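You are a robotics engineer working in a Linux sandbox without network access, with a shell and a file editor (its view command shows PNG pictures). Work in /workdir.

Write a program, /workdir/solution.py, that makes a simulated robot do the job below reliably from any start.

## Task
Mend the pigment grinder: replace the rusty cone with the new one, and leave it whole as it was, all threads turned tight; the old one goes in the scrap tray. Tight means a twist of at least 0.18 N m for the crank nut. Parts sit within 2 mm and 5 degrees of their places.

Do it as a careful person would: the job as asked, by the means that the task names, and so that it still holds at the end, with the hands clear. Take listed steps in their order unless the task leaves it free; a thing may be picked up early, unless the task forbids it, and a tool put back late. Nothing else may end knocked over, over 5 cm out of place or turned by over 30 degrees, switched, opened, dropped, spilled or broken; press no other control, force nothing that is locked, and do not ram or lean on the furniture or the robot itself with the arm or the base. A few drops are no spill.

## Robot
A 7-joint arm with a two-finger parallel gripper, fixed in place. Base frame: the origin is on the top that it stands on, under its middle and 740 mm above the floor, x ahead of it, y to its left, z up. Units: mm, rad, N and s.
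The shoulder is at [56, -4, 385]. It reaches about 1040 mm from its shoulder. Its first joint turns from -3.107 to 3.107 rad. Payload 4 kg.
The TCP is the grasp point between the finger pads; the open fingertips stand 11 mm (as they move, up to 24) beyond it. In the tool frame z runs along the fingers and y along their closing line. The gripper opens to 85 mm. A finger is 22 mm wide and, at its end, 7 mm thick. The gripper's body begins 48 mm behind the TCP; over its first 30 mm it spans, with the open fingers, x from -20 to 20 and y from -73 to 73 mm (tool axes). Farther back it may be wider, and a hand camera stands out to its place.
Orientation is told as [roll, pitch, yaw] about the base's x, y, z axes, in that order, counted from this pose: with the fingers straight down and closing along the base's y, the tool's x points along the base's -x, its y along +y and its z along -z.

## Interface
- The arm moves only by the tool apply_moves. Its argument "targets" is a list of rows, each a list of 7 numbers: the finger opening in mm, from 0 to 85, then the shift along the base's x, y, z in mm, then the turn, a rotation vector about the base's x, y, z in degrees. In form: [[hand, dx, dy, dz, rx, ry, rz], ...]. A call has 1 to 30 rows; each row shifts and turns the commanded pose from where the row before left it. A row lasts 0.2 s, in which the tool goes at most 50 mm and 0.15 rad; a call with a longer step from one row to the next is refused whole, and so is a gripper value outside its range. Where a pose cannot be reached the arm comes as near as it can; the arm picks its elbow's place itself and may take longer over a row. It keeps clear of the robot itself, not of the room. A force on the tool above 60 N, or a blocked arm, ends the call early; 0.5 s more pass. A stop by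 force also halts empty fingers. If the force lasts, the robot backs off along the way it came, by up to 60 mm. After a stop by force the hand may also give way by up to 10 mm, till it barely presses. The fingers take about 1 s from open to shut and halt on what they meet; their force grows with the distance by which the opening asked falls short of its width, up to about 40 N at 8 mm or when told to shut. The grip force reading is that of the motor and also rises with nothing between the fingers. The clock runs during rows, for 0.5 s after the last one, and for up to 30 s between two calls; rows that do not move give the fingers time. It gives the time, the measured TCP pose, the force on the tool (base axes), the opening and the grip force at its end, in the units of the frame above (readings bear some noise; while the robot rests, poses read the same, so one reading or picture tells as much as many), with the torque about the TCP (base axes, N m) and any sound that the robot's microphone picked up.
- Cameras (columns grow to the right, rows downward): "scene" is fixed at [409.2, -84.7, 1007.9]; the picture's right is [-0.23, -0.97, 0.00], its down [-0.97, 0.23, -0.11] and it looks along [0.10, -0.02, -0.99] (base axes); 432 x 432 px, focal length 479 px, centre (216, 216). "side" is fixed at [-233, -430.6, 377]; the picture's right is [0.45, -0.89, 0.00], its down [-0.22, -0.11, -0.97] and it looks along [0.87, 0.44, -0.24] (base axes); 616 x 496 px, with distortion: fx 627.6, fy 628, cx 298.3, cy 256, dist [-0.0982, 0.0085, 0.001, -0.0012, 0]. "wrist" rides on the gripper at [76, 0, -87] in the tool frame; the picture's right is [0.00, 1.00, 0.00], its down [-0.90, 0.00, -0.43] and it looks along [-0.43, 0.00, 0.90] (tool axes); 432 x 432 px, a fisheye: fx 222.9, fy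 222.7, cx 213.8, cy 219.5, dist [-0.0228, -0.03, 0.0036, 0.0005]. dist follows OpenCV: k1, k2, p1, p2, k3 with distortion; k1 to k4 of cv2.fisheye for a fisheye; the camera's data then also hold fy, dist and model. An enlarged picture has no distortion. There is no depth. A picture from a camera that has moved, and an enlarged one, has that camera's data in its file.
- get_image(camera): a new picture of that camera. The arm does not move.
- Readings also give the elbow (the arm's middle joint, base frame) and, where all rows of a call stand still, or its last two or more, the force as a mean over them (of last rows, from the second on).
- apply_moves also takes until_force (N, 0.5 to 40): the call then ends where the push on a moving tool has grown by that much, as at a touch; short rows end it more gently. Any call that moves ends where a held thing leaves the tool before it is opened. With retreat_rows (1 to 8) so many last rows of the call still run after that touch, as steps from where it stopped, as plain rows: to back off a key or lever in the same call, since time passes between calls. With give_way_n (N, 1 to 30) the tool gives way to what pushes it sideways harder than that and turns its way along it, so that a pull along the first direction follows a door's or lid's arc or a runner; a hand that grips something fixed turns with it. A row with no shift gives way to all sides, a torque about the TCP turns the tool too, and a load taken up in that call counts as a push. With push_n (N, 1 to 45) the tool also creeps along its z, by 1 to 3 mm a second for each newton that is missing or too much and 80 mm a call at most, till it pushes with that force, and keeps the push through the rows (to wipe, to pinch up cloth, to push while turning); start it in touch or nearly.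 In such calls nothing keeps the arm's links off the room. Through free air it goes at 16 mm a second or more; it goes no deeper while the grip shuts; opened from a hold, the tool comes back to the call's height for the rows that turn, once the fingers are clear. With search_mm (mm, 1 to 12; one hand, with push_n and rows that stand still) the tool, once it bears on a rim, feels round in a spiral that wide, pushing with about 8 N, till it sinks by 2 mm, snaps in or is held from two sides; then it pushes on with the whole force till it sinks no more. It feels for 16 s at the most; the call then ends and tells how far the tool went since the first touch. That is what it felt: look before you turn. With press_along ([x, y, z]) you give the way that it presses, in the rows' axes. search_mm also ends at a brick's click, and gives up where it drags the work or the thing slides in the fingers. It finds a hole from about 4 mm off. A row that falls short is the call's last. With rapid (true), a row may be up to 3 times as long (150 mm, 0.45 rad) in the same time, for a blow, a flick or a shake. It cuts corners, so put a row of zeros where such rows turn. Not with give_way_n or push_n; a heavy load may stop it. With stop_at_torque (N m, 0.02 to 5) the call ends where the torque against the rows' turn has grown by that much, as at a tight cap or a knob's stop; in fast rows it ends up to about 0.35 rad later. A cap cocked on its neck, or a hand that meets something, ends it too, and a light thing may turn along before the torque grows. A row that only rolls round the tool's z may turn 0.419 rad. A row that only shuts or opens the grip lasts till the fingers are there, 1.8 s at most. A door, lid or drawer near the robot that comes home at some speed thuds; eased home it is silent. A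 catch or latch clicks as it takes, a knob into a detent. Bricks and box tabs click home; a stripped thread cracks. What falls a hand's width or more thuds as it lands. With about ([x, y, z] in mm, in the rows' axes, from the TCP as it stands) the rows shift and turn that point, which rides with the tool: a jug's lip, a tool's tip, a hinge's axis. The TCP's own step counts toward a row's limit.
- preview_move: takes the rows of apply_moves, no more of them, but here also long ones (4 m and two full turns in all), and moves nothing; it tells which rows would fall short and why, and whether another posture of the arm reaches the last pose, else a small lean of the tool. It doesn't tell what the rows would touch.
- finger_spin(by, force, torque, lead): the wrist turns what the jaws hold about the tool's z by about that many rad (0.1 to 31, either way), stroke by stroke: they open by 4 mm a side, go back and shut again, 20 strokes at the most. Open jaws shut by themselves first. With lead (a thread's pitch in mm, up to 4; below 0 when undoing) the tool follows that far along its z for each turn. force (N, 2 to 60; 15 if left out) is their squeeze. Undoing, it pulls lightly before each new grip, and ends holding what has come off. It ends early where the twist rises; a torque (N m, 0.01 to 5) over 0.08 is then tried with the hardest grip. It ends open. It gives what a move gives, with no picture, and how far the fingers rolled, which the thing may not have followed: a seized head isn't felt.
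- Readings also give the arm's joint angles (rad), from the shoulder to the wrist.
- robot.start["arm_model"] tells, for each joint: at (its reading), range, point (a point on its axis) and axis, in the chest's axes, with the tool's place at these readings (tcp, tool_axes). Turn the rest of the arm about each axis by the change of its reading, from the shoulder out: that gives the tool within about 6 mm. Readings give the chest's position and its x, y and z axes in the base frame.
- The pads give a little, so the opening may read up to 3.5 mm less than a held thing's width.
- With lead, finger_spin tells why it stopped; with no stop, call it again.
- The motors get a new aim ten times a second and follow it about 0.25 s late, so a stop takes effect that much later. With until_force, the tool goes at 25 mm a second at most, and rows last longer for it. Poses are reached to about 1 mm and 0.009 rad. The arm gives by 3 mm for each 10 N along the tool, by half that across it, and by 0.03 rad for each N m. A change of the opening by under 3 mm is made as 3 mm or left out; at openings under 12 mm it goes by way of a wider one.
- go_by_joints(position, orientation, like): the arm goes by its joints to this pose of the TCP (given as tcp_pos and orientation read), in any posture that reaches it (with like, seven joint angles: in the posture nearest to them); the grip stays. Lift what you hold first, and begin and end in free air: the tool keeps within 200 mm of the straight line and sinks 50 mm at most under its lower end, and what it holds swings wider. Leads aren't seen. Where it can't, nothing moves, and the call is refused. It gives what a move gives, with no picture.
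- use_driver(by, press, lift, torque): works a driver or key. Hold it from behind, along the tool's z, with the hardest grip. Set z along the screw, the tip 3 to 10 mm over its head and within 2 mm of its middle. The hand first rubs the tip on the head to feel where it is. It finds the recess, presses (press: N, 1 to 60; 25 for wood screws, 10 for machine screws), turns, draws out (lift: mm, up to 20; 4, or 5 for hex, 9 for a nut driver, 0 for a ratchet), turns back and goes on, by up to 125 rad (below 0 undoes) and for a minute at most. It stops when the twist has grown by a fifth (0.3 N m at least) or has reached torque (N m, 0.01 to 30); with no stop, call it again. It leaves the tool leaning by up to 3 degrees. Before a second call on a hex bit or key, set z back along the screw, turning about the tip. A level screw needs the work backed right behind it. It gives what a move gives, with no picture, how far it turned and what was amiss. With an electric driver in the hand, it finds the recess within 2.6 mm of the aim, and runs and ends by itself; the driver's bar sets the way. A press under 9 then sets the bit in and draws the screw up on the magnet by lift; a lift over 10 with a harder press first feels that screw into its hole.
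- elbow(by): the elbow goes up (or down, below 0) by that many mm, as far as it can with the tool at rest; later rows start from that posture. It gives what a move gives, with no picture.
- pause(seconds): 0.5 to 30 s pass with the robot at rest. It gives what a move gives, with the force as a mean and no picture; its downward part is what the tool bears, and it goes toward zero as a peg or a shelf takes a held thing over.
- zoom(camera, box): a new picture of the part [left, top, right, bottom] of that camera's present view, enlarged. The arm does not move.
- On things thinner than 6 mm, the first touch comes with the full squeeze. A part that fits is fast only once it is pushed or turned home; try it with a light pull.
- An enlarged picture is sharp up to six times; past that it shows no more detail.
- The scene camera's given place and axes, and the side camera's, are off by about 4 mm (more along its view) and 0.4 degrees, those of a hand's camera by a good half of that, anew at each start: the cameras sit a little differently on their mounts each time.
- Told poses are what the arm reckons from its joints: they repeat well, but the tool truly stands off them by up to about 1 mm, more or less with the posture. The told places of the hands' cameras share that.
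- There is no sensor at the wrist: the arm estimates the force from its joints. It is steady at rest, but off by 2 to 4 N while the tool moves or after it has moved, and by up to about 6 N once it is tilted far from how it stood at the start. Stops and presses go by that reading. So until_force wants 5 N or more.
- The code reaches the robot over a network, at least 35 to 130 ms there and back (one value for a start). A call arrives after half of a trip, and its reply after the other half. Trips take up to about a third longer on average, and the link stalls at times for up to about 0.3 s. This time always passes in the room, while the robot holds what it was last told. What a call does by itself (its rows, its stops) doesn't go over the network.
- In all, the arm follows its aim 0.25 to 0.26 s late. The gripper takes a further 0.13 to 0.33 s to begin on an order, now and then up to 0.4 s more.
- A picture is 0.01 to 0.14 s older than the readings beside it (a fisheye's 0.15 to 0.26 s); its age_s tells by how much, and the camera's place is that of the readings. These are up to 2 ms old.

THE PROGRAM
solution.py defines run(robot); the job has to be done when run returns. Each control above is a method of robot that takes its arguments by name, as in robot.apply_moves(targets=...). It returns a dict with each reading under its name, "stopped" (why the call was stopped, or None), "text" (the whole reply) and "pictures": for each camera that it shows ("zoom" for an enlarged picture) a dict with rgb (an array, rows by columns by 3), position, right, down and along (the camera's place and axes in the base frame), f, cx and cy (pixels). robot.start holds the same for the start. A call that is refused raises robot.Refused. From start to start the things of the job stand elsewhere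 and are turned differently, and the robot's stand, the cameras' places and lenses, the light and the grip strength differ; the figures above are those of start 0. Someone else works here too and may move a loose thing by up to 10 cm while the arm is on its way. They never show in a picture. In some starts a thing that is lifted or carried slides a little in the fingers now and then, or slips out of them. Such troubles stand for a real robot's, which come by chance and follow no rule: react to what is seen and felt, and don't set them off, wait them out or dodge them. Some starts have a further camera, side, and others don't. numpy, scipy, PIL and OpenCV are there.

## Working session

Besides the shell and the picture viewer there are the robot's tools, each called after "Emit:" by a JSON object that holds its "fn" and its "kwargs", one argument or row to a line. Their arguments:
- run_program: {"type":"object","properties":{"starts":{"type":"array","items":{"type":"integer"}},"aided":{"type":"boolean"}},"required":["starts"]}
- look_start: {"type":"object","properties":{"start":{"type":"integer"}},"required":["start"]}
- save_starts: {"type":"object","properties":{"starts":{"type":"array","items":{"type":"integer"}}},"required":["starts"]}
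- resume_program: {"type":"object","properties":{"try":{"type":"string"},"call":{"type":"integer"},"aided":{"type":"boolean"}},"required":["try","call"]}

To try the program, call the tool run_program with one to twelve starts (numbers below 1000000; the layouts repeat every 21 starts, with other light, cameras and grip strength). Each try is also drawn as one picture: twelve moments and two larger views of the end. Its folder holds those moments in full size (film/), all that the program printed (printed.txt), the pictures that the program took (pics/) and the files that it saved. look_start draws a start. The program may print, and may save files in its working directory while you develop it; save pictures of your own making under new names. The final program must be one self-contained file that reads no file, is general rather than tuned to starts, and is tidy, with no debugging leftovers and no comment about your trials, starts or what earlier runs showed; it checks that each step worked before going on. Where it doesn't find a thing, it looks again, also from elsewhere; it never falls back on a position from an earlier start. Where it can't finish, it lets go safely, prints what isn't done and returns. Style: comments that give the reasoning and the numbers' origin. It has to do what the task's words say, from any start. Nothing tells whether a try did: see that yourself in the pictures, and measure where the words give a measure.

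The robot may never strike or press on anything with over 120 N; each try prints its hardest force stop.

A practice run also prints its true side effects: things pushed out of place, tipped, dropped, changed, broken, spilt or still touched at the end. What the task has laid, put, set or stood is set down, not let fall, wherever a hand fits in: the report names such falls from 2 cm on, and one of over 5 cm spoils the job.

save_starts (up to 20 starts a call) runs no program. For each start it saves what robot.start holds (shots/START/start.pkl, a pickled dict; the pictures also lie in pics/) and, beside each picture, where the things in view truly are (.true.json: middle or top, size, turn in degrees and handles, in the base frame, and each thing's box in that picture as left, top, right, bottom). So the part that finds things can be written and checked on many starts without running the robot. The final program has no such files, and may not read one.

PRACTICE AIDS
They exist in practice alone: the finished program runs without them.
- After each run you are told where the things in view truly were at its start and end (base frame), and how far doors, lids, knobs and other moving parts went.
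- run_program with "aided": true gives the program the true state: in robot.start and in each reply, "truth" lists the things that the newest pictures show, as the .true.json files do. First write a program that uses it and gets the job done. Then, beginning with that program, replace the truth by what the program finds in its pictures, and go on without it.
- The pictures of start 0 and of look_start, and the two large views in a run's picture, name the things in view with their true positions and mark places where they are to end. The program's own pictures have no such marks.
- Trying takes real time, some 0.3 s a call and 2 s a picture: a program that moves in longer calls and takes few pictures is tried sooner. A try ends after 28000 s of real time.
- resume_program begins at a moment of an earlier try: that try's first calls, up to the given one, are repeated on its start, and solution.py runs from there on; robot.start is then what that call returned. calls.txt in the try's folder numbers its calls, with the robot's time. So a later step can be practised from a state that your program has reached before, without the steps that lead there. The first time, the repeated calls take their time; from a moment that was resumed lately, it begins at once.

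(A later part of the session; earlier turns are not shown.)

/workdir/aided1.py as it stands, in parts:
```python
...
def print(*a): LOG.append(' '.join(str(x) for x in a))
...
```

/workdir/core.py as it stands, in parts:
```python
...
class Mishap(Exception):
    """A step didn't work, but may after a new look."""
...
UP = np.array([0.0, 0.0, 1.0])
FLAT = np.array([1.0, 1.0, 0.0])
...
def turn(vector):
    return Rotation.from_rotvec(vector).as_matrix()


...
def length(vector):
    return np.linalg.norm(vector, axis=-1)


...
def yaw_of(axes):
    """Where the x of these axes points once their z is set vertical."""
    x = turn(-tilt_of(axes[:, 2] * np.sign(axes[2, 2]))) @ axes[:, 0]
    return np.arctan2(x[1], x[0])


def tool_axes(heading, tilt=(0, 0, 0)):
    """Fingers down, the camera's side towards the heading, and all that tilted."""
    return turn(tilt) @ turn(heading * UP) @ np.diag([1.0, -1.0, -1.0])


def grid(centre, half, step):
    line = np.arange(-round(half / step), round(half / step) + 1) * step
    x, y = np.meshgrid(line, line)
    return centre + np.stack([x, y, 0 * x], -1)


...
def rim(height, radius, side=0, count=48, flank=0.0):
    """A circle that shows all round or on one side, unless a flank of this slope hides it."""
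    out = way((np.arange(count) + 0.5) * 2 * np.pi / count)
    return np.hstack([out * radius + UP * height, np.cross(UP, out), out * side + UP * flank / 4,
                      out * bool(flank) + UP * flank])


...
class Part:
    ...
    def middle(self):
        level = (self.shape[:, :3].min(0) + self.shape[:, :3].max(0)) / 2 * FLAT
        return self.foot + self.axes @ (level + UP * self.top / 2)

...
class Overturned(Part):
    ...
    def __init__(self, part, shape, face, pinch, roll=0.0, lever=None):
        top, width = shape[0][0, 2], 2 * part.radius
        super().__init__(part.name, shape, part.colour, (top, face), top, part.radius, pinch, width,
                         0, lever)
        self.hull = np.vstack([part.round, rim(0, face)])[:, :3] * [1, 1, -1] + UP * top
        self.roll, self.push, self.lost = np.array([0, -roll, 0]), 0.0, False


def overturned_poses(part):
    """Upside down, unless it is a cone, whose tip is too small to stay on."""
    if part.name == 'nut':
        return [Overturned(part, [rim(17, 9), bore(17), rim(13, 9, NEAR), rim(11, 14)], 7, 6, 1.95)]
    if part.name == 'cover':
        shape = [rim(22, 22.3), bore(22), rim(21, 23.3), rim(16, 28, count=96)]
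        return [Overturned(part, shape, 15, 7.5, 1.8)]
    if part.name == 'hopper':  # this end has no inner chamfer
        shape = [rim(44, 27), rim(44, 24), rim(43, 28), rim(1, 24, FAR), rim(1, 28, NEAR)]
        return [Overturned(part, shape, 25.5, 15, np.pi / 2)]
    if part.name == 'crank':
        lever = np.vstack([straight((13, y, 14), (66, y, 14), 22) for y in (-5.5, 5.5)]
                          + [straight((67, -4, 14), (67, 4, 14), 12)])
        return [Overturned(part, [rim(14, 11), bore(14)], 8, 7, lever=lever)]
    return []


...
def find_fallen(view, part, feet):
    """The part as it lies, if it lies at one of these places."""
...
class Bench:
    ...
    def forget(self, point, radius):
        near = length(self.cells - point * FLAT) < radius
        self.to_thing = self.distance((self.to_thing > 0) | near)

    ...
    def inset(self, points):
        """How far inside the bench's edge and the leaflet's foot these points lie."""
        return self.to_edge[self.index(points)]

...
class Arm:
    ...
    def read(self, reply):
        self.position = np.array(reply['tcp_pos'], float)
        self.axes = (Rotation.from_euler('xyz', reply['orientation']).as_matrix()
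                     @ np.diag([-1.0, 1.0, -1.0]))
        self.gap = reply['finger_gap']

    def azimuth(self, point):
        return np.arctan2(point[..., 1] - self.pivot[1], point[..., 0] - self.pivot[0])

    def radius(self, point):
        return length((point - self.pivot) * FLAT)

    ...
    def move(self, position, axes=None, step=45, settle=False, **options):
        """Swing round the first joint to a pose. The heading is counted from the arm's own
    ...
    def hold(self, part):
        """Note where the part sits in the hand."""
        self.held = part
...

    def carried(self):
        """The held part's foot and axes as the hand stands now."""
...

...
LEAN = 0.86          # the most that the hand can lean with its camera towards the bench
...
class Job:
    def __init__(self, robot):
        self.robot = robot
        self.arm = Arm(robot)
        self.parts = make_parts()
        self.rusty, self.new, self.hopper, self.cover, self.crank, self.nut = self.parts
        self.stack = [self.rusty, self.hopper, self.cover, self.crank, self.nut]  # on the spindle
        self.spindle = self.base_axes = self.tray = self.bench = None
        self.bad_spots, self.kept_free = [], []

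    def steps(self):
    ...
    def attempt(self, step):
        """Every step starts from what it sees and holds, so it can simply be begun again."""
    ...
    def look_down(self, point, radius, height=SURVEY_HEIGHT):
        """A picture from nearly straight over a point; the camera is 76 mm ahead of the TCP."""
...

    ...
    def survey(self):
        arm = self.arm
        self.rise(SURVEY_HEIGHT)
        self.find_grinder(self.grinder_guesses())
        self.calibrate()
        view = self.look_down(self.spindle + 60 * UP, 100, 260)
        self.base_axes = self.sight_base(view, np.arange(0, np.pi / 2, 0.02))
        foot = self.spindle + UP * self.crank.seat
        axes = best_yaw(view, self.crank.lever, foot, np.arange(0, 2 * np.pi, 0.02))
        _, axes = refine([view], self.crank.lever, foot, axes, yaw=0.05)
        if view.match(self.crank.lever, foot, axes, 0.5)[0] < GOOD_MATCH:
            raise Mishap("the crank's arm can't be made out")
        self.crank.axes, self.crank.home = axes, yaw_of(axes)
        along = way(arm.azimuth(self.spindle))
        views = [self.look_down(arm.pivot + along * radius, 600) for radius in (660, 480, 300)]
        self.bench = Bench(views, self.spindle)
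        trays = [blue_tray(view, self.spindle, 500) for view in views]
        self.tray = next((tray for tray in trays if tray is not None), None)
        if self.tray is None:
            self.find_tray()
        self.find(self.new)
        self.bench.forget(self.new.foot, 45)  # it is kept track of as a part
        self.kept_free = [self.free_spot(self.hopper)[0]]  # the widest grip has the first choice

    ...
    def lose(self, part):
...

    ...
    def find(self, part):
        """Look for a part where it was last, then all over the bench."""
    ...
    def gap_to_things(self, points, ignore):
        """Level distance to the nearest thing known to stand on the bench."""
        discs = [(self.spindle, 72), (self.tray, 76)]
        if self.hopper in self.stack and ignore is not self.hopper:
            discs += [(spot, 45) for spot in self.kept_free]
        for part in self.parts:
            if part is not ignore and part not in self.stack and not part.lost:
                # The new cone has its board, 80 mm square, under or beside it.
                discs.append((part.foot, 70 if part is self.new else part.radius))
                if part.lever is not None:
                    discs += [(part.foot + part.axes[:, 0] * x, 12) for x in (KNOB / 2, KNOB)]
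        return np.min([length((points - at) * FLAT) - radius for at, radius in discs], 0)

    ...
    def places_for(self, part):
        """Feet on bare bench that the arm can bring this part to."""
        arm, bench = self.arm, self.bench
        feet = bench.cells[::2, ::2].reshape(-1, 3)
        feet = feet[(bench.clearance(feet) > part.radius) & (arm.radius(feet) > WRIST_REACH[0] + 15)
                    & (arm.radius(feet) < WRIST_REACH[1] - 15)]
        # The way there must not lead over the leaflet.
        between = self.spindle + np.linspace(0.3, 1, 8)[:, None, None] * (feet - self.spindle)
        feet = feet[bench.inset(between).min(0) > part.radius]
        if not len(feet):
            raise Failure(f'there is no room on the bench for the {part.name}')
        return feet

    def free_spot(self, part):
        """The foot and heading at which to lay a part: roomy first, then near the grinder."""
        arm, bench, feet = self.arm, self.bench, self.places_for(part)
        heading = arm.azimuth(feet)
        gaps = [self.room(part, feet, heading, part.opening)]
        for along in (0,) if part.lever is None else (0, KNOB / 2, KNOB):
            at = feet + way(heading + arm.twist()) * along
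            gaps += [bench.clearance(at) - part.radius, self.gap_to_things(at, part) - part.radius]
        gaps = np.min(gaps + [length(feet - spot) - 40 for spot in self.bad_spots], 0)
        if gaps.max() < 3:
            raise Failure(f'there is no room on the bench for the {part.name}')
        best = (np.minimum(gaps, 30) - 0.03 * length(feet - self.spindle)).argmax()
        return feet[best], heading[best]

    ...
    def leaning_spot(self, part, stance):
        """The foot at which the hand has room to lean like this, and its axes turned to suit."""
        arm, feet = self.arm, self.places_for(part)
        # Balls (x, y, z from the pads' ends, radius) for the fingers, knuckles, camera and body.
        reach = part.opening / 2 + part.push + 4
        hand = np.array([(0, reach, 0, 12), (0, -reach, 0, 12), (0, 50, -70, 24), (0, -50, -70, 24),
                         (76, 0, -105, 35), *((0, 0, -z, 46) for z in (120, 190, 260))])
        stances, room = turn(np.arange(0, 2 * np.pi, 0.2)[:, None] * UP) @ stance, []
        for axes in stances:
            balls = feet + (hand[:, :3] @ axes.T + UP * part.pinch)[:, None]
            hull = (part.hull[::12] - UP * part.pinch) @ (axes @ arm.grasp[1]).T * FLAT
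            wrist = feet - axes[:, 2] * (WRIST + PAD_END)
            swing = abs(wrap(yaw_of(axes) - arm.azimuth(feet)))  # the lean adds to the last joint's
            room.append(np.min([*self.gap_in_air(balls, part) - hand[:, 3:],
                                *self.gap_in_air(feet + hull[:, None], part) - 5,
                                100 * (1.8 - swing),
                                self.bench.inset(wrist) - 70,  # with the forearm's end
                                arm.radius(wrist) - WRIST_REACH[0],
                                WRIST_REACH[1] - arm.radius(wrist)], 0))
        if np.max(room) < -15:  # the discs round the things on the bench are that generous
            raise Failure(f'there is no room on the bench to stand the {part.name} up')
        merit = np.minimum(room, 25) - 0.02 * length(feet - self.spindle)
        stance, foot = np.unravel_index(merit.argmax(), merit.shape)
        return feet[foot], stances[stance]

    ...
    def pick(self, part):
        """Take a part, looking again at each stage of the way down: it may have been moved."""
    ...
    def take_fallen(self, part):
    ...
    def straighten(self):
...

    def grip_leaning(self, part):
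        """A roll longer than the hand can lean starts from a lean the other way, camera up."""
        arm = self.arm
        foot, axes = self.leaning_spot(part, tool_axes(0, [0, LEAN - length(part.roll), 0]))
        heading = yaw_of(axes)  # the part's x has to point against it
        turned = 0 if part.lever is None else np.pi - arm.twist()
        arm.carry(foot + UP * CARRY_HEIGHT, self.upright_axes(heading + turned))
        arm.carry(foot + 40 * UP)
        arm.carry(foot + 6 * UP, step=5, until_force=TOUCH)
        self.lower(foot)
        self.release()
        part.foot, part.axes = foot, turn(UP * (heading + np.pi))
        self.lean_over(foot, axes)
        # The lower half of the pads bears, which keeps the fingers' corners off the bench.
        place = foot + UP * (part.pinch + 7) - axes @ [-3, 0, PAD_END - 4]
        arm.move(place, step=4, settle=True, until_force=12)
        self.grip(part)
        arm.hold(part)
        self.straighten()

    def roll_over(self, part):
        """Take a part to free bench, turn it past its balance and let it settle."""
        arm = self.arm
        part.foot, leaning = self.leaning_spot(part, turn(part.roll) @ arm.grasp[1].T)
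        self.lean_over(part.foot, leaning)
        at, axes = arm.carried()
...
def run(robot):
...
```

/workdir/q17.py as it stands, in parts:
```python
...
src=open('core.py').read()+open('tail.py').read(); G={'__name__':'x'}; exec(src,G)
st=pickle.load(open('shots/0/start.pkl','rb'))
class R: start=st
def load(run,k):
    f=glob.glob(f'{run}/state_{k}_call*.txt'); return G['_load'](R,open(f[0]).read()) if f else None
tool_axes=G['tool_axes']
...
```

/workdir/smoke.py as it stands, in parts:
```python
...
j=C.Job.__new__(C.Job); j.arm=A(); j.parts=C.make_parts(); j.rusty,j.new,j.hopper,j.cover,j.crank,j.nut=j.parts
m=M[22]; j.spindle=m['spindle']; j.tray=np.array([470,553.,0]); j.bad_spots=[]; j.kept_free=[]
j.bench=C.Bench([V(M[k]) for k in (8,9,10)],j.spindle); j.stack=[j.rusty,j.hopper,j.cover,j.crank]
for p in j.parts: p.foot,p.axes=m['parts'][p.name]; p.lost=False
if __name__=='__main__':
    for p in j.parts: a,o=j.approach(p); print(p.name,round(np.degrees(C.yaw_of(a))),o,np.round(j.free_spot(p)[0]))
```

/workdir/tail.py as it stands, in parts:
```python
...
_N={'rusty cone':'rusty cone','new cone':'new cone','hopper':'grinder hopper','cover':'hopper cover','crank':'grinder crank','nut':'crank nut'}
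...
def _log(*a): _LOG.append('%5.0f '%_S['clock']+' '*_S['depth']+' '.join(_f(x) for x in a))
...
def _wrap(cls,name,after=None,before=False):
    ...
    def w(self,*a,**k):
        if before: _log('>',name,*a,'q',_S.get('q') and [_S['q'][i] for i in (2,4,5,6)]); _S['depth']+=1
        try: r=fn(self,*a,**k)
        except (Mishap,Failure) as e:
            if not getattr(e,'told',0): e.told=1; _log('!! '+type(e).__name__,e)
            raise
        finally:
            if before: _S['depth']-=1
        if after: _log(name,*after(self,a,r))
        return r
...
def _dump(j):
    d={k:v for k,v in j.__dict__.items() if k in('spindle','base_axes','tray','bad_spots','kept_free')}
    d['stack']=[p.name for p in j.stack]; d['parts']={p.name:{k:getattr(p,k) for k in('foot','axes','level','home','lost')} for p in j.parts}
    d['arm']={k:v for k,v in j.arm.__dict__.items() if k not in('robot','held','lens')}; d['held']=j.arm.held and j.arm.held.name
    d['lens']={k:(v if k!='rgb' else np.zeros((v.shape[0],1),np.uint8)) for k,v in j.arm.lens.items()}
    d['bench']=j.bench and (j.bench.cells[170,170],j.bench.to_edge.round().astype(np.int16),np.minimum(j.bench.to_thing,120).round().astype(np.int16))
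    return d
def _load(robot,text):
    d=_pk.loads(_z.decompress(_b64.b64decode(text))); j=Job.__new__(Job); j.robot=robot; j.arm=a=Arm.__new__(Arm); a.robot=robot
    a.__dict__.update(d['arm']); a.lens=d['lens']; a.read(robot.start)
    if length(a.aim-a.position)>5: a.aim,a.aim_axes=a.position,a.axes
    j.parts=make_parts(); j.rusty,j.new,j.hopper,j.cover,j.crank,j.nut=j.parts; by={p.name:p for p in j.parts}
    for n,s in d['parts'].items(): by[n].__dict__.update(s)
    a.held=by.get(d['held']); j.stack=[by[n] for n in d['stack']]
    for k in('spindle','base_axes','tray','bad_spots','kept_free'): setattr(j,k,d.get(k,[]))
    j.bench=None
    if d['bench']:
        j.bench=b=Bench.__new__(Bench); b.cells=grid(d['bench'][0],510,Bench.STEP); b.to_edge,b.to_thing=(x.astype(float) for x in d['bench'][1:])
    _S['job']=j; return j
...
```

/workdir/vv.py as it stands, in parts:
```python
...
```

```bash
cd /workdir && grep -v "sight \|\.c[0-9]* [0-9]* until_f=12.*gap [0-9.]* $" runs/048_start76/log.txt | cut -c1-200 | head -48; cat > q18.py <<'EOF'
import glob,pickle,sys,numpy as np
base=open('core.py').read().replace("        if np.max(room) < -15:","        self._room=np.max(room)\n        if np.max(room) < -15:")
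G={'__name__':'x'}; exec(base+open('tail.py').read(),G)
st=pickle.load(open('shots/0/start.pkl','rb'))
class R: start=st
def one(run):
    row=[]
    for name,k in (('nut',2),('cover',4),('hopper',5),('cover',8),('nut',10)):
        f=glob.glob(f'{run}/state_{k}_call*.txt')
        if not f: continue
        j=G['_load'](R,open(f[0]).read())
        p=getattr(j,name); j.lose(p); f=G['overturned_poses'](p)[0]; q=[]
        for lean in (0.86-G['length'](f.roll),0.86):
            S=G['tool_axes'](0,[0,lean,0]); j.arm.grasp=(np.zeros(3),G['tool_axes'](0).T); j._room=-99
            try: foot,ax=j.leaning_spot(f,S); q.append('%d(r%d s%d)'%(j._room,j.arm.radius(foot),np.degrees(G['wrap'](G['yaw_of'](ax)-j.arm.azimuth(foot)))))
            except G['Failure']: q.append('%d'%j._room)
        row.append('%s %s'%(name[:3],','.join(q)))
    return run[-7:]+' '+' | '.join(row)
if __name__=='__main__':
    from multiprocessing import Pool
    for l in Pool(2).imap(one,sys.argv[1:]): print(l,flush=True)
EOF
time timeout 560 python q18.py runs/021_*
```

```text
  748 > screw_on q None
  748  > find nut q None
  757   measure Part nut v1 0.00 [278.5 630.0 -4.5] R(0.0,0.0,y0.0) err[0.5 -1.0 -5.0] ttilt 180 tyaw -152.0
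  757   measure Over nut v1 0.79 [278.5 629.9 0.3] R(0.0,0.0,y-0.0) err[0.5 -1.1 -0.2] ttilt 180 tyaw -152.0
  757   > stand_up nut nut q None
  771    hold nut [-0.5 -0.2 25.0] gap 27.10
  773    .c18 7  (278.60 630.10 119.00) F (3.40 -0.90 -0.60) tz 0.08 gap 16.30 stopped in row 5: the held thing left the tool
  773    !! Mishap the nut slipped out of the fingers
  773 > screw_on q (0.96 -0.93 1.33 0.41)
  773  > find nut q (0.96 -0.93 1.33 0.41)
  784   measure Part nut v8 0.54 [286.8 629.2 -0.3] R(0.0,0.0,y0.0) err[-0.2 0.2 -0.8] ttilt 180 tyaw -155.0
  784   measure Over nut v8 0.78 [287.2 628.4 2.3] R(0.0,0.0,y0.0) err[0.2 -0.6 1.8] ttilt 180 tyaw -155.0
  784   > stand_up nut nut q None
  798    hold nut [-0.3 0.0 24.0] gap 26.90
  800    > grip_leaning nut q (0.96 -0.87 1.44 0.36)
  800     leaning_spot ([104.2 390.4 0.0] R(50.5,36.8,y126.1)) 42.51
  808     .c39 7 until_f=7 (103.90 391.00 30.20) F (2.40 1.10 -0.80) tz 0.25 gap 26.90 
  809     .c40 6 until_f=7 (104.00 391.00 28.10) F (3.20 -0.40 2.70) tz 0.23 gap 26.90 
  810     .c41 5 until_f=10 (104.20 391.10 28.10) F (2.40 -1.70 0.20) tz 0.21 gap 26.90 
  810     hold nut [-1.1 -0.4 26.7] gap 26.90
  810     sight_held nut v14 0.79 grasp [-1.1 -0.4 26.7] R(-0.5,0.1,y55.8) err[-0.6 -0.0 0.9] ttilt 180 tyaw -99.0
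  810     lower 1.36
  824     lean_over q (-0.16 1.74 -0.95 2.30 -0.54 -0.18 2.63)
  830     hold nut [-14.7 0.7 20.1] gap 26.90
  837     straighten q (1.30 0.34 -0.18 1.90 0.08 0.90 0.68)
  837    > roll_over nut q (-0.18 0.08 0.90 0.68)
  837     leaning_spot ([134.2 270.4 0.0] R(-49.0,5.5,y83.5)) 8.87
  846     lean_over q (1.37 1.13 -0.01 1.53 0.07 1.35 0.03)
  850     .c58 17 until_f=7 (135.70 283.50 25.20) F (1.40 -1.40 3.00) tz -0.06 gap 26.90 
  857     straighten q (1.25 0.22 -0.09 2.07 0.03 0.85 0.11)
  857    !! Mishap the nut had fallen over
  857 > screw_on q (-0.09 0.03 0.85 0.11)
  857  > find nut q (-0.09 0.03 0.85 0.11)
  872   measure Part nut v16 0.71 [132.7 277.2 0.1] R(0.0,0.0,y0.0) err[0.7 -0.8 0.1] ttilt 0 tyaw 132.0
  872   measure Over nut v16 0.30 [131.6 274.5 0.6] R(-9.0,3.8,y-0.7) err[-0.4 -3.5 0.6] ttilt 0 tyaw 132.0
  872  > start_thread q None
  878   sight_grinder True v18 0.54 0.56 [235.8 492.8 0.0] err[-0.2 -0.2 -0.0]
  888   !! MOVED spares board (157.00 224.00 9.00) 97.00 -> (150.00 226.00 8.00) 97.00 0
  888   hold nut [0.3 -0.3 31.3] gap 27.60
  894   hold nut [0.4 -0.7 31.3] gap 27.60
  894   sight_held nut v24 0.83 grasp [0.4 -0.7 31.3] R(0.2,-0.4,y109.5) err[1.0 -0.8 -0.6] ttilt 0 tyaw -121.0
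  900   .c90 9 until_f=6 (236.80 493.10 159.10) F (1.20 -2.20 -0.70) tz 0.05 gap 27.60 
  906   nut_is_loose False [235.6 494.0 158.4] (127.00 144.00)
 1020  .c136 0 by=6.283185307179586 force=30 torque=0.3 lead=1.25 (236.20 492.70 147.90) F (1.50 -0.70 -0.60) tz 0.04 gap 41.30 fingers rolled: 2.025 | strokes: 3 | stopped: the twist at the wrist ros
 1020  tighten (2.02 True) ((120.00 -150.00) (106.00 112.00) (0.00 113.00)) None
 1032  .c137 0 by=6.283185307179586 force=30 torque=0.3 lead=1.25 (236.10 492.70 147.80) F (3.10 -1.30 -0.30) tz -0.06 gap 41.30 fingers rolled: 0.017 | strokes: 2 | stopped: the twist at the wrist ro
 1032  tighten (0.02 True) ((120.00 -152.00) (106.00 112.00) (0.00 113.00)) None
 1045  .c138 0 by=6.283185307179586 force=30 torque=0.3 lead=1.25 (235.80 492.60 147.80) F (2.40 0.10 -1.00) tz 0.00 gap 41.30 fingers rolled: 0.035 | strokes: 2 | stopped: the twist at the wrist rose
start24 nut 1(r620 s10),-2(r487 s40) | cov -11(r555 s11),-8(r495 s52) | hop 0(r505 s9),-7(r478 s64) | cov -11(r552 s8),-6(r495 s52) | nut 1(r620 s10),-2(r487 s40)
start26 nut 11(r629 s-14),21(r466 s51) | cov 10(r615 s-15),-4(r427 s8) | hop 11(r635 s-94),-1(r422 s-1) | cov 10(r615 s-15),-3(r427 s8) | nut 11(r629 s-14),21(r466 s51)
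start27 nut 0(r665 s-84),2(r657 s92) | cov -3(r670 s-85),-4(r425 s25) | hop 0(r555 s-23),-3(r434 s10) | cov -3(r670 s-85),-4(r425 s25) | nut 0(r665 s-84),3(r657 s92)
start28 nut 2(r569 s-97),3(r556 s67) | cov -11(r557 s-105),-4(r548 s67) | hop 15(r672 s55),-4(r548 s67) | cov -8(r342 s46),-2(r548 s67) | nut 3(r651 s14),5(r295 s90)
start29 nut 3(r494 s25),7(r352 s36) | cov 0(r488 s25),-4(r370 s18) | hop 12(r416 s34),-6(r587 s71) | cov 10(r274 s-97),36(r278 s47) | nut 13(r275 s-95),44(r287 s20)
start32 nut 6(r625 s11),18(r459 s40) | cov 0(r587 s17),-2(r446 s-5) | hop 8(r562 s-4),-3(r458 s-37) | cov 0(r587 s17),-2(r446 s-5) | nut 6(r625 s11),18(r459 s40)
start33 nut -3(r458 s30),-3(r674 s105) | cov -1(r653 s7),-7(r647 s93) | hop 15(r277 s-86),-7(r426 s10) | cov 10(r274 s-97),24(r275 s75) | nut 13(r284 s-95),28(r295 s70)
start34 nut -1(r466 s28),-3(r294 s66) | cov -3(r450 s29),-3(r294 s66) | hop 15(r289 s-87),-3(r294 s66) | cov 10(r273 s-97),27(r273 s48) | nut 13(r275 s-95),37(r308 s66)
start37 nut 9(r525 s22),23(r373 s32) | cov 4(r447 s33),0(r346 s52) | hop 15(r274 s-71),0(r401 s33) | cov 11(r428 s37),41(r278 s9) | nut 13(r455 s34),62(r348 s15)
start38 nut 4(r277 s-91),15(r298 s75) | cov 26(r683 s75),9(r280 s79) | hop 28(r672 s65),3(r681 s-100) | cov 26(r683 s75),15(r276 s78) | nut 4(r277 s-91),18(r280 s79)
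start39 nut 3(r513 s-101),5(r492 s51) | cov -1(r513 s-101),-3(r452 s50) | hop 13(r681 s77),0(r454 s-45) | cov -1(r513 s-101),-3(r452 s50) | nut 3(r513 s-101),7(r492 s51)
start40 nut -4(r435 s41),0(r328 s15) | cov -4(r443 s29),-4(r366 s76) | hop 12(r277 s-83),-5(r346 s14) | cov 11(r276 s-96),26(r276 s73) | nut 15(r274 s-94),28(r301 s68)
real	1m22.604s
user	2m37.947s
sys	0m3.850s
```

```bash
cd /workdir && python - <<'EOF'
s=open('core.py').read()
def rep(a,b):
    global s
    assert s.count(a)==1,(s.count(a),a)
    s=s.replace(a,b)
rep("""        self.roll, self.push, self.lost = np.array([0, -roll, 0]), 0.0, False
""","""        self.roll, self.push = np.array([0, -roll, 0]), 0.0
        self.opening, self.lost = width + 14, False
""")
rep("""        discs = [(self.spindle, 72), (self.tray, 76)]
""","""        discs = [(self.spindle, 72), (self.tray, 76)]
        if ignore is not self.new:
            discs.append((self.board, 70))  # it is 80 mm square, and under or beside the cone
""")
rep("""                # The new cone has its board, 80 mm square, under or beside it.
                discs.append((part.foot, 70 if part is self.new else part.radius))
""","""                discs.append((part.foot, part.radius))
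""")
rep("""        self.bench.forget(self.new.foot, 45)  # it is kept track of as a part
""","""        self.board = self.new.foot
        self.bench.forget(self.board, 45)  # the cone and its board are kept track of as discs
""")
rep("self.spindle = self.base_axes = self.tray = self.bench = None","self.spindle = self.base_axes = self.tray = self.board = self.bench = None")
rep("""        if ignore is not self.new:
""","""        if ignore is not self.new and self.board is not None:
""")
rep("""        merit = np.minimum(room, 25) - 0.02 * length(feet - self.spindle)
""","""        merit = np.minimum(room, 25) - 0.02 * length(feet - self.spindle)
""")
rep("""        feet = feet[bench.inset(between).min(0) > part.radius]
""","""        feet = feet[bench.inset(between).min(0) > part.radius]
        for spot in self.bad_spots:
            feet = feet[length((feet - spot) * FLAT) > 45]
""")
rep("gaps = np.min(gaps + [length(feet - spot) - 40 for spot in self.bad_spots], 0)","gaps = np.min(gaps, 0)")
rep("""        arm.move(place, step=4, settle=True, until_force=12)
        self.grip(part)
        arm.hold(part)
        self.straighten()
""","""        arm.move(place, step=4, settle=True, until_force=12)
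        try:
            if length(arm.position - place) > 6:
                self.bad_spots.append(foot)
                raise Mishap(f"the leaning hand can't get at the {part.name}")
            self.grip(part)
            arm.hold(part)
        finally:
            self.straighten()
""")
open('core.py','w').write(s)
t=open('tail.py').read()
t=t.replace("('spindle','base_axes','tray','bad_spots','kept_free')}","('spindle','base_axes','tray','bad_spots','kept_free','board')}")
t=t.replace("    j.bench=None\n","    j.bench=None; j.board=d.get('board',j.new.foot if j.new not in j.stack else None)\n")
open('tail.py','w').write(t)
t=open('smoke.py').read().replace("j.bad_spots=[]","j.board=None; j.bad_spots=[]"); open('smoke.py','w').write(t)
EOF
cat > x_lay.py <<'EOF'
import copy as _copy
def _run(robot):
    j=Job(robot); a=j.arm; out=[]; steps=j.steps()
    def tt(p): t=_T[_N[p.name]]; return 't%d'%t['tilt']
    def note(p,foot): p.foot=foot; j.lose(p); j.look_down(foot,200); _log('LAID',_T[_N[p.name]])
    def tumble(p,T):
        j.attempt(lambda: j.pick(p))
        q=_copy.copy(p); q.hull=np.vstack([p.round[:,:3],rim(0,p.radius-5)[:,:3]]); q.push=0; q.roll=np.array([0,-T,0.]); q.opening=p.width+14
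        if p is j.cover: q.width=56; q.opening=70; q.pinch=4
        if p is j.nut: q.pinch=6
        if p is j.hopper: q.pinch=15
        if 'cone' in p.name: q.pinch=22
        q.foot,q.axes=a.carried()[0],turn(UP*yaw_of(a.axes)); p.lost=True; w=q.width; q.width=p.width; a.hold(q)
        if T>LEAN:
            g=j.grip
            def grip(x): q.width=w; a.opening=q.opening; g(x)
            j.grip=grip
            try: j.grip_leaning(q)
            finally: del j.grip
        j.roll_over(q); note(p,q.foot)
    def invert(p):
        view=j.look_down(p.foot,150); f=find_fallen(view,p,grid(p.foot,60,2.5).reshape(-1,3))
        f=find_fallen(j.look_down(f.middle(),70),p,grid(f.foot,12,1.0).reshape(-1,3))
        j.take_fallen(f)
        if length(f.roll)>LEAN:
            f.axes=a.carried()[1]@turn(UP*np.pi); f.hull=f.hull*[-1,-1,1]; f.foot=a.carried()[0]; a.hold(f); j.grip_leaning(f)
        else: f.roll=-f.roll
        j.roll_over(f); note(p,f.foot)
    def test(p,T,inv=False):
        try:
            tumble(p,T)
            if inv: invert(p)
            out.append('| %s %s'%(p.name[:3],tt(p)))
        except (Mishap,Failure,AttributeError) as e: out.append('| nolay %s'%e); p.lost=True; p.foot=a.position*FLAT
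        j.attempt(lambda: j.find(p)); out.append('-> '+tt(p))
    try:
        for k,(name,step) in enumerate(steps[:7]):
            if k==2:
                if 'f' in TESTS: test(j.nut,0.85)
                if 's' in TESTS: test(j.nut,1.57)
                if 'n' in TESTS: test(j.nut,1.57,True)
            if k==4 and 'c' in TESTS: test(j.cover,1.85)
            if k==5 and 'h' in TESTS: test(j.hopper,1.57,True)
            if k==6 and 'k' in TESTS: test(j.new,1.5)
            j.attempt(step)
    except Failure as e: out.append('FAIL %s'%e)
    print(' '.join(out))
    j.attempt(j.clear_away)
TESTS='fsnchk'
EOF
python smoke.py | tail -1; awk 'length>100{print FILENAME": "FNR}' core.py; cat core.py tail.py x_lay.py > solution.py
```

```text
nut 57 37 [433. 414.   0.]
```

Emit:
{"fn": "run_program", "kwargs": {
  "starts": [0,8,11],
  "aided": true
}}

```text
start 0: the program ran to its end; ended at 50 s after 34 calls; force stops 0; side effects: none; picture: runs/049_start0/film.png
truly, at the start (base frame, mm): pigment grinder middle [435.0, -20.0, 65.0], turned -11.0 degrees; new cone middle [213.0, -12.0, 25.0], turned -17.0 degrees; grinder hopper middle [435.0, -20.0, 68.0], turned -11.0 degrees; hopper cover middle [435.0, -20.0, 95.0], turned -11.0 degrees; grinder crank middle [464.0, -25.0, 121.0], turned -11.0 degrees; crank nut middle [435.0, -20.0, 128.0], turned -11.0 degrees; scrap top [736.0, -11.0, 4.0], turned 7.0 degrees; letter r block middle [200.0, -132.0, 12.0], turned -14.0 degrees
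truly, at the end (base frame, mm): pigment grinder middle [435.0, -20.0, 65.0], turned -11.0 degrees; new cone middle [213.0, -12.0, 25.0], turned -17.0 degrees; grinder hopper middle [435.0, -20.0, 68.0], turned -11.0 degrees; hopper cover middle [435.0, -20.0, 95.0], turned -11.0 degrees; grinder crank middle [464.0, -25.0, 121.0], turned -11.0 degrees; crank nut middle [435.0, -20.0, 128.0], turned -11.0 degrees; scrap top [736.0, -11.0, 4.0], turned 7.0 degrees; spares board middle [213.0, -12.0, 9.0], turned -17.0 degrees; letter r block middle [200.0, -132.0, 12.0], turned -14.0 degrees; grinder leaflet middle [450.0, 181.0, 133.0], turned -1.0 degrees
732, in carried
    return self.position + self.axes @ self.grasp[0], self.axes @ self.grasp[1]
                                       ^^^^^^^^^^
AttributeError: 'Arm' object has no attribute 'grasp'

mishaps: [] False

start 8: the program ran to its end; ended at 51 s after 34 calls; force stops 0; side effects: none; picture: runs/049_start8/film.png
truly, at the start (base frame, mm): pigment grinder middle [182.0, 524.0, 65.0], turned 91.0 degrees; new cone middle [158.0, 236.0, 25.0], turned 81.0 degrees; grinder hopper middle [182.0, 524.0, 68.0], turned 91.0 degrees; hopper cover middle [182.0, 524.0, 95.0], turned 91.0 degrees; grinder crank middle [181.0, 553.0, 121.0], turned 91.0 degrees; crank nut middle [182.0, 524.0, 128.0], turned 91.0 degrees; scrap top [154.0, 719.0, 4.0], turned 94.0 degrees; etching paper middle [-270.0, 310.0, 110.0], its own corners [[-195.0, 405.0, 110.0], [-345.0, 405.0, 110.0], [-345.0, 215.0, 110.0], [-195.0, 215.0, 110.0]], 100% lying open; grinder leaflet middle [-32.0, 460.0, 133.0], turned 90.0 degrees; etching paper middle [-460.0, 310.0, 110.0], its own corners [[-385.0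, 405.0, 110.0], [-535.0, 405.0, 110.0], [-535.0, 215.0, 110.0], [-385.0, 215.0, 110.0]], 100% lying open
truly, at the end (base frame, mm): pigment grinder middle [182.0, 524.0, 65.0], turned 91.0 degrees; new cone middle [158.0, 236.0, 25.0], turned 81.0 degrees; grinder hopper middle [182.0, 524.0, 68.0], turned 91.0 degrees; hopper cover middle [182.0, 524.0, 95.0], turned 91.0 degrees; grinder crank middle [181.0, 553.0, 121.0], turned 91.0 degrees; crank nut middle [182.0, 524.0, 128.0], turned 91.0 degrees; scrap top [154.0, 719.0, 4.0], turned 94.0 degrees; spares board middle [158.0, 236.0, 9.0], turned 81.0 degrees; letter r block middle [282.0, 200.0, 12.0], turned 76.0 degrees; grinder leaflet middle [-32.0, 460.0, 133.0], turned 90.0 degrees
732, in carried
    return self.position + self.axes @ self.grasp[0], self.axes @ self.grasp[1]
                                       ^^^^^^^^^^
AttributeError: 'Arm' object has no attribute 'grasp'

mishaps: [] False

start 11: the program ran to its end; ended at 51 s after 34 calls; force stops 0; side effects: none; picture: runs/049_start11/film.png
truly, at the start (base frame, mm): pigment grinder middle [334.0, 230.0, 65.0], turned -7.0 degrees; new cone middle [186.0, 140.0, 25.0], turned 49.0 degrees; grinder hopper middle [334.0, 230.0, 68.0], turned -7.0 degrees; hopper cover middle [334.0, 230.0, 95.0], turned -7.0 degrees; grinder crank middle [363.0, 226.0, 121.0], turned -7.0 degrees; crank nut middle [334.0, 230.0, 128.0], turned -7.0 degrees; scrap top [547.0, 465.0, 4.0], turned 34.0 degrees; grinder leaflet middle [227.0, 412.0, 133.0], turned 44.0 degrees; etching paper middle [-42.0, 481.0, 110.0], its own corners [[78.0, 495.0, 110.0], [-28.0, 601.0, 110.0], [-163.0, 467.0, 110.0], [-57.0, 361.0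, 110.0]], 100% lying open; scrap tray middle [547.0, 465.0, 13.0], turned 34.0 degrees; spares board middle [186.0, 140.0, 9.0], turned 49.0 degrees
truly, at the end (base frame, mm): pigment grinder middle [334.0, 230.0, 65.0], turned -7.0 degrees; new cone middle [186.0, 140.0, 25.0], turned 49.0 degrees; grinder hopper middle [334.0, 230.0, 68.0], turned -7.0 degrees; hopper cover middle [334.0, 230.0, 95.0], turned -7.0 degrees; grinder crank middle [363.0, 226.0, 121.0], turned -7.0 degrees; crank nut middle [334.0, 230.0, 128.0], turned -7.0 degrees; scrap top [547.0, 465.0, 4.0], turned 34.0 degrees; spares board middle [186.0, 140.0, 9.0], turned 49.0 degrees; letter r block middle [270.0, 13.0, 12.0], turned 31.0 degrees; grinder leaflet middle [227.0, 412.0, 133.0], turned 44.0 degrees; white flat box right front ear middle [268.0, 149.0, -168.0], turned to -0.0 degrees (shut 90.0, open 0.0); white flat box right side middle [341.0, 221.0, -168.0], turned to 0.0 degrees (shut 90.0, open 0.0); jar board middle [57.0, 71.0, -166.0], turned 45.0 degrees; white flat box right back ear middle [413.0, 293.0, -168.0], turned to 0.0 degrees (shut 90.0, open 0.0)
truly, parts that move: white flat box right side turns from 90 (shut) to 0 (open) degrees: 0 at the start, 0 to 0 on the way, 0 at the end; white flat box right back ear turns from 90 (shut) to 0 (open) degrees: 0 at the start, 0 to 0 on the way, 0 at the end; white flat box right front ear turns from 90 (shut) to 0 (open) degrees: -0 at the start, -0 to -0 on the way, -0 at the end; white flat box right lid wing turns from 90 (shut) to 0 (open) degrees: 0 at the start, 0 to 0 on the way, 0 at the end
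732, in carried
    return self.position + self.axes @ self.grasp[0], self.axes @ self.grasp[1]
                                       ^^^^^^^^^^
AttributeError: 'Arm' object has no attribute 'grasp'

mishaps: [] False
```

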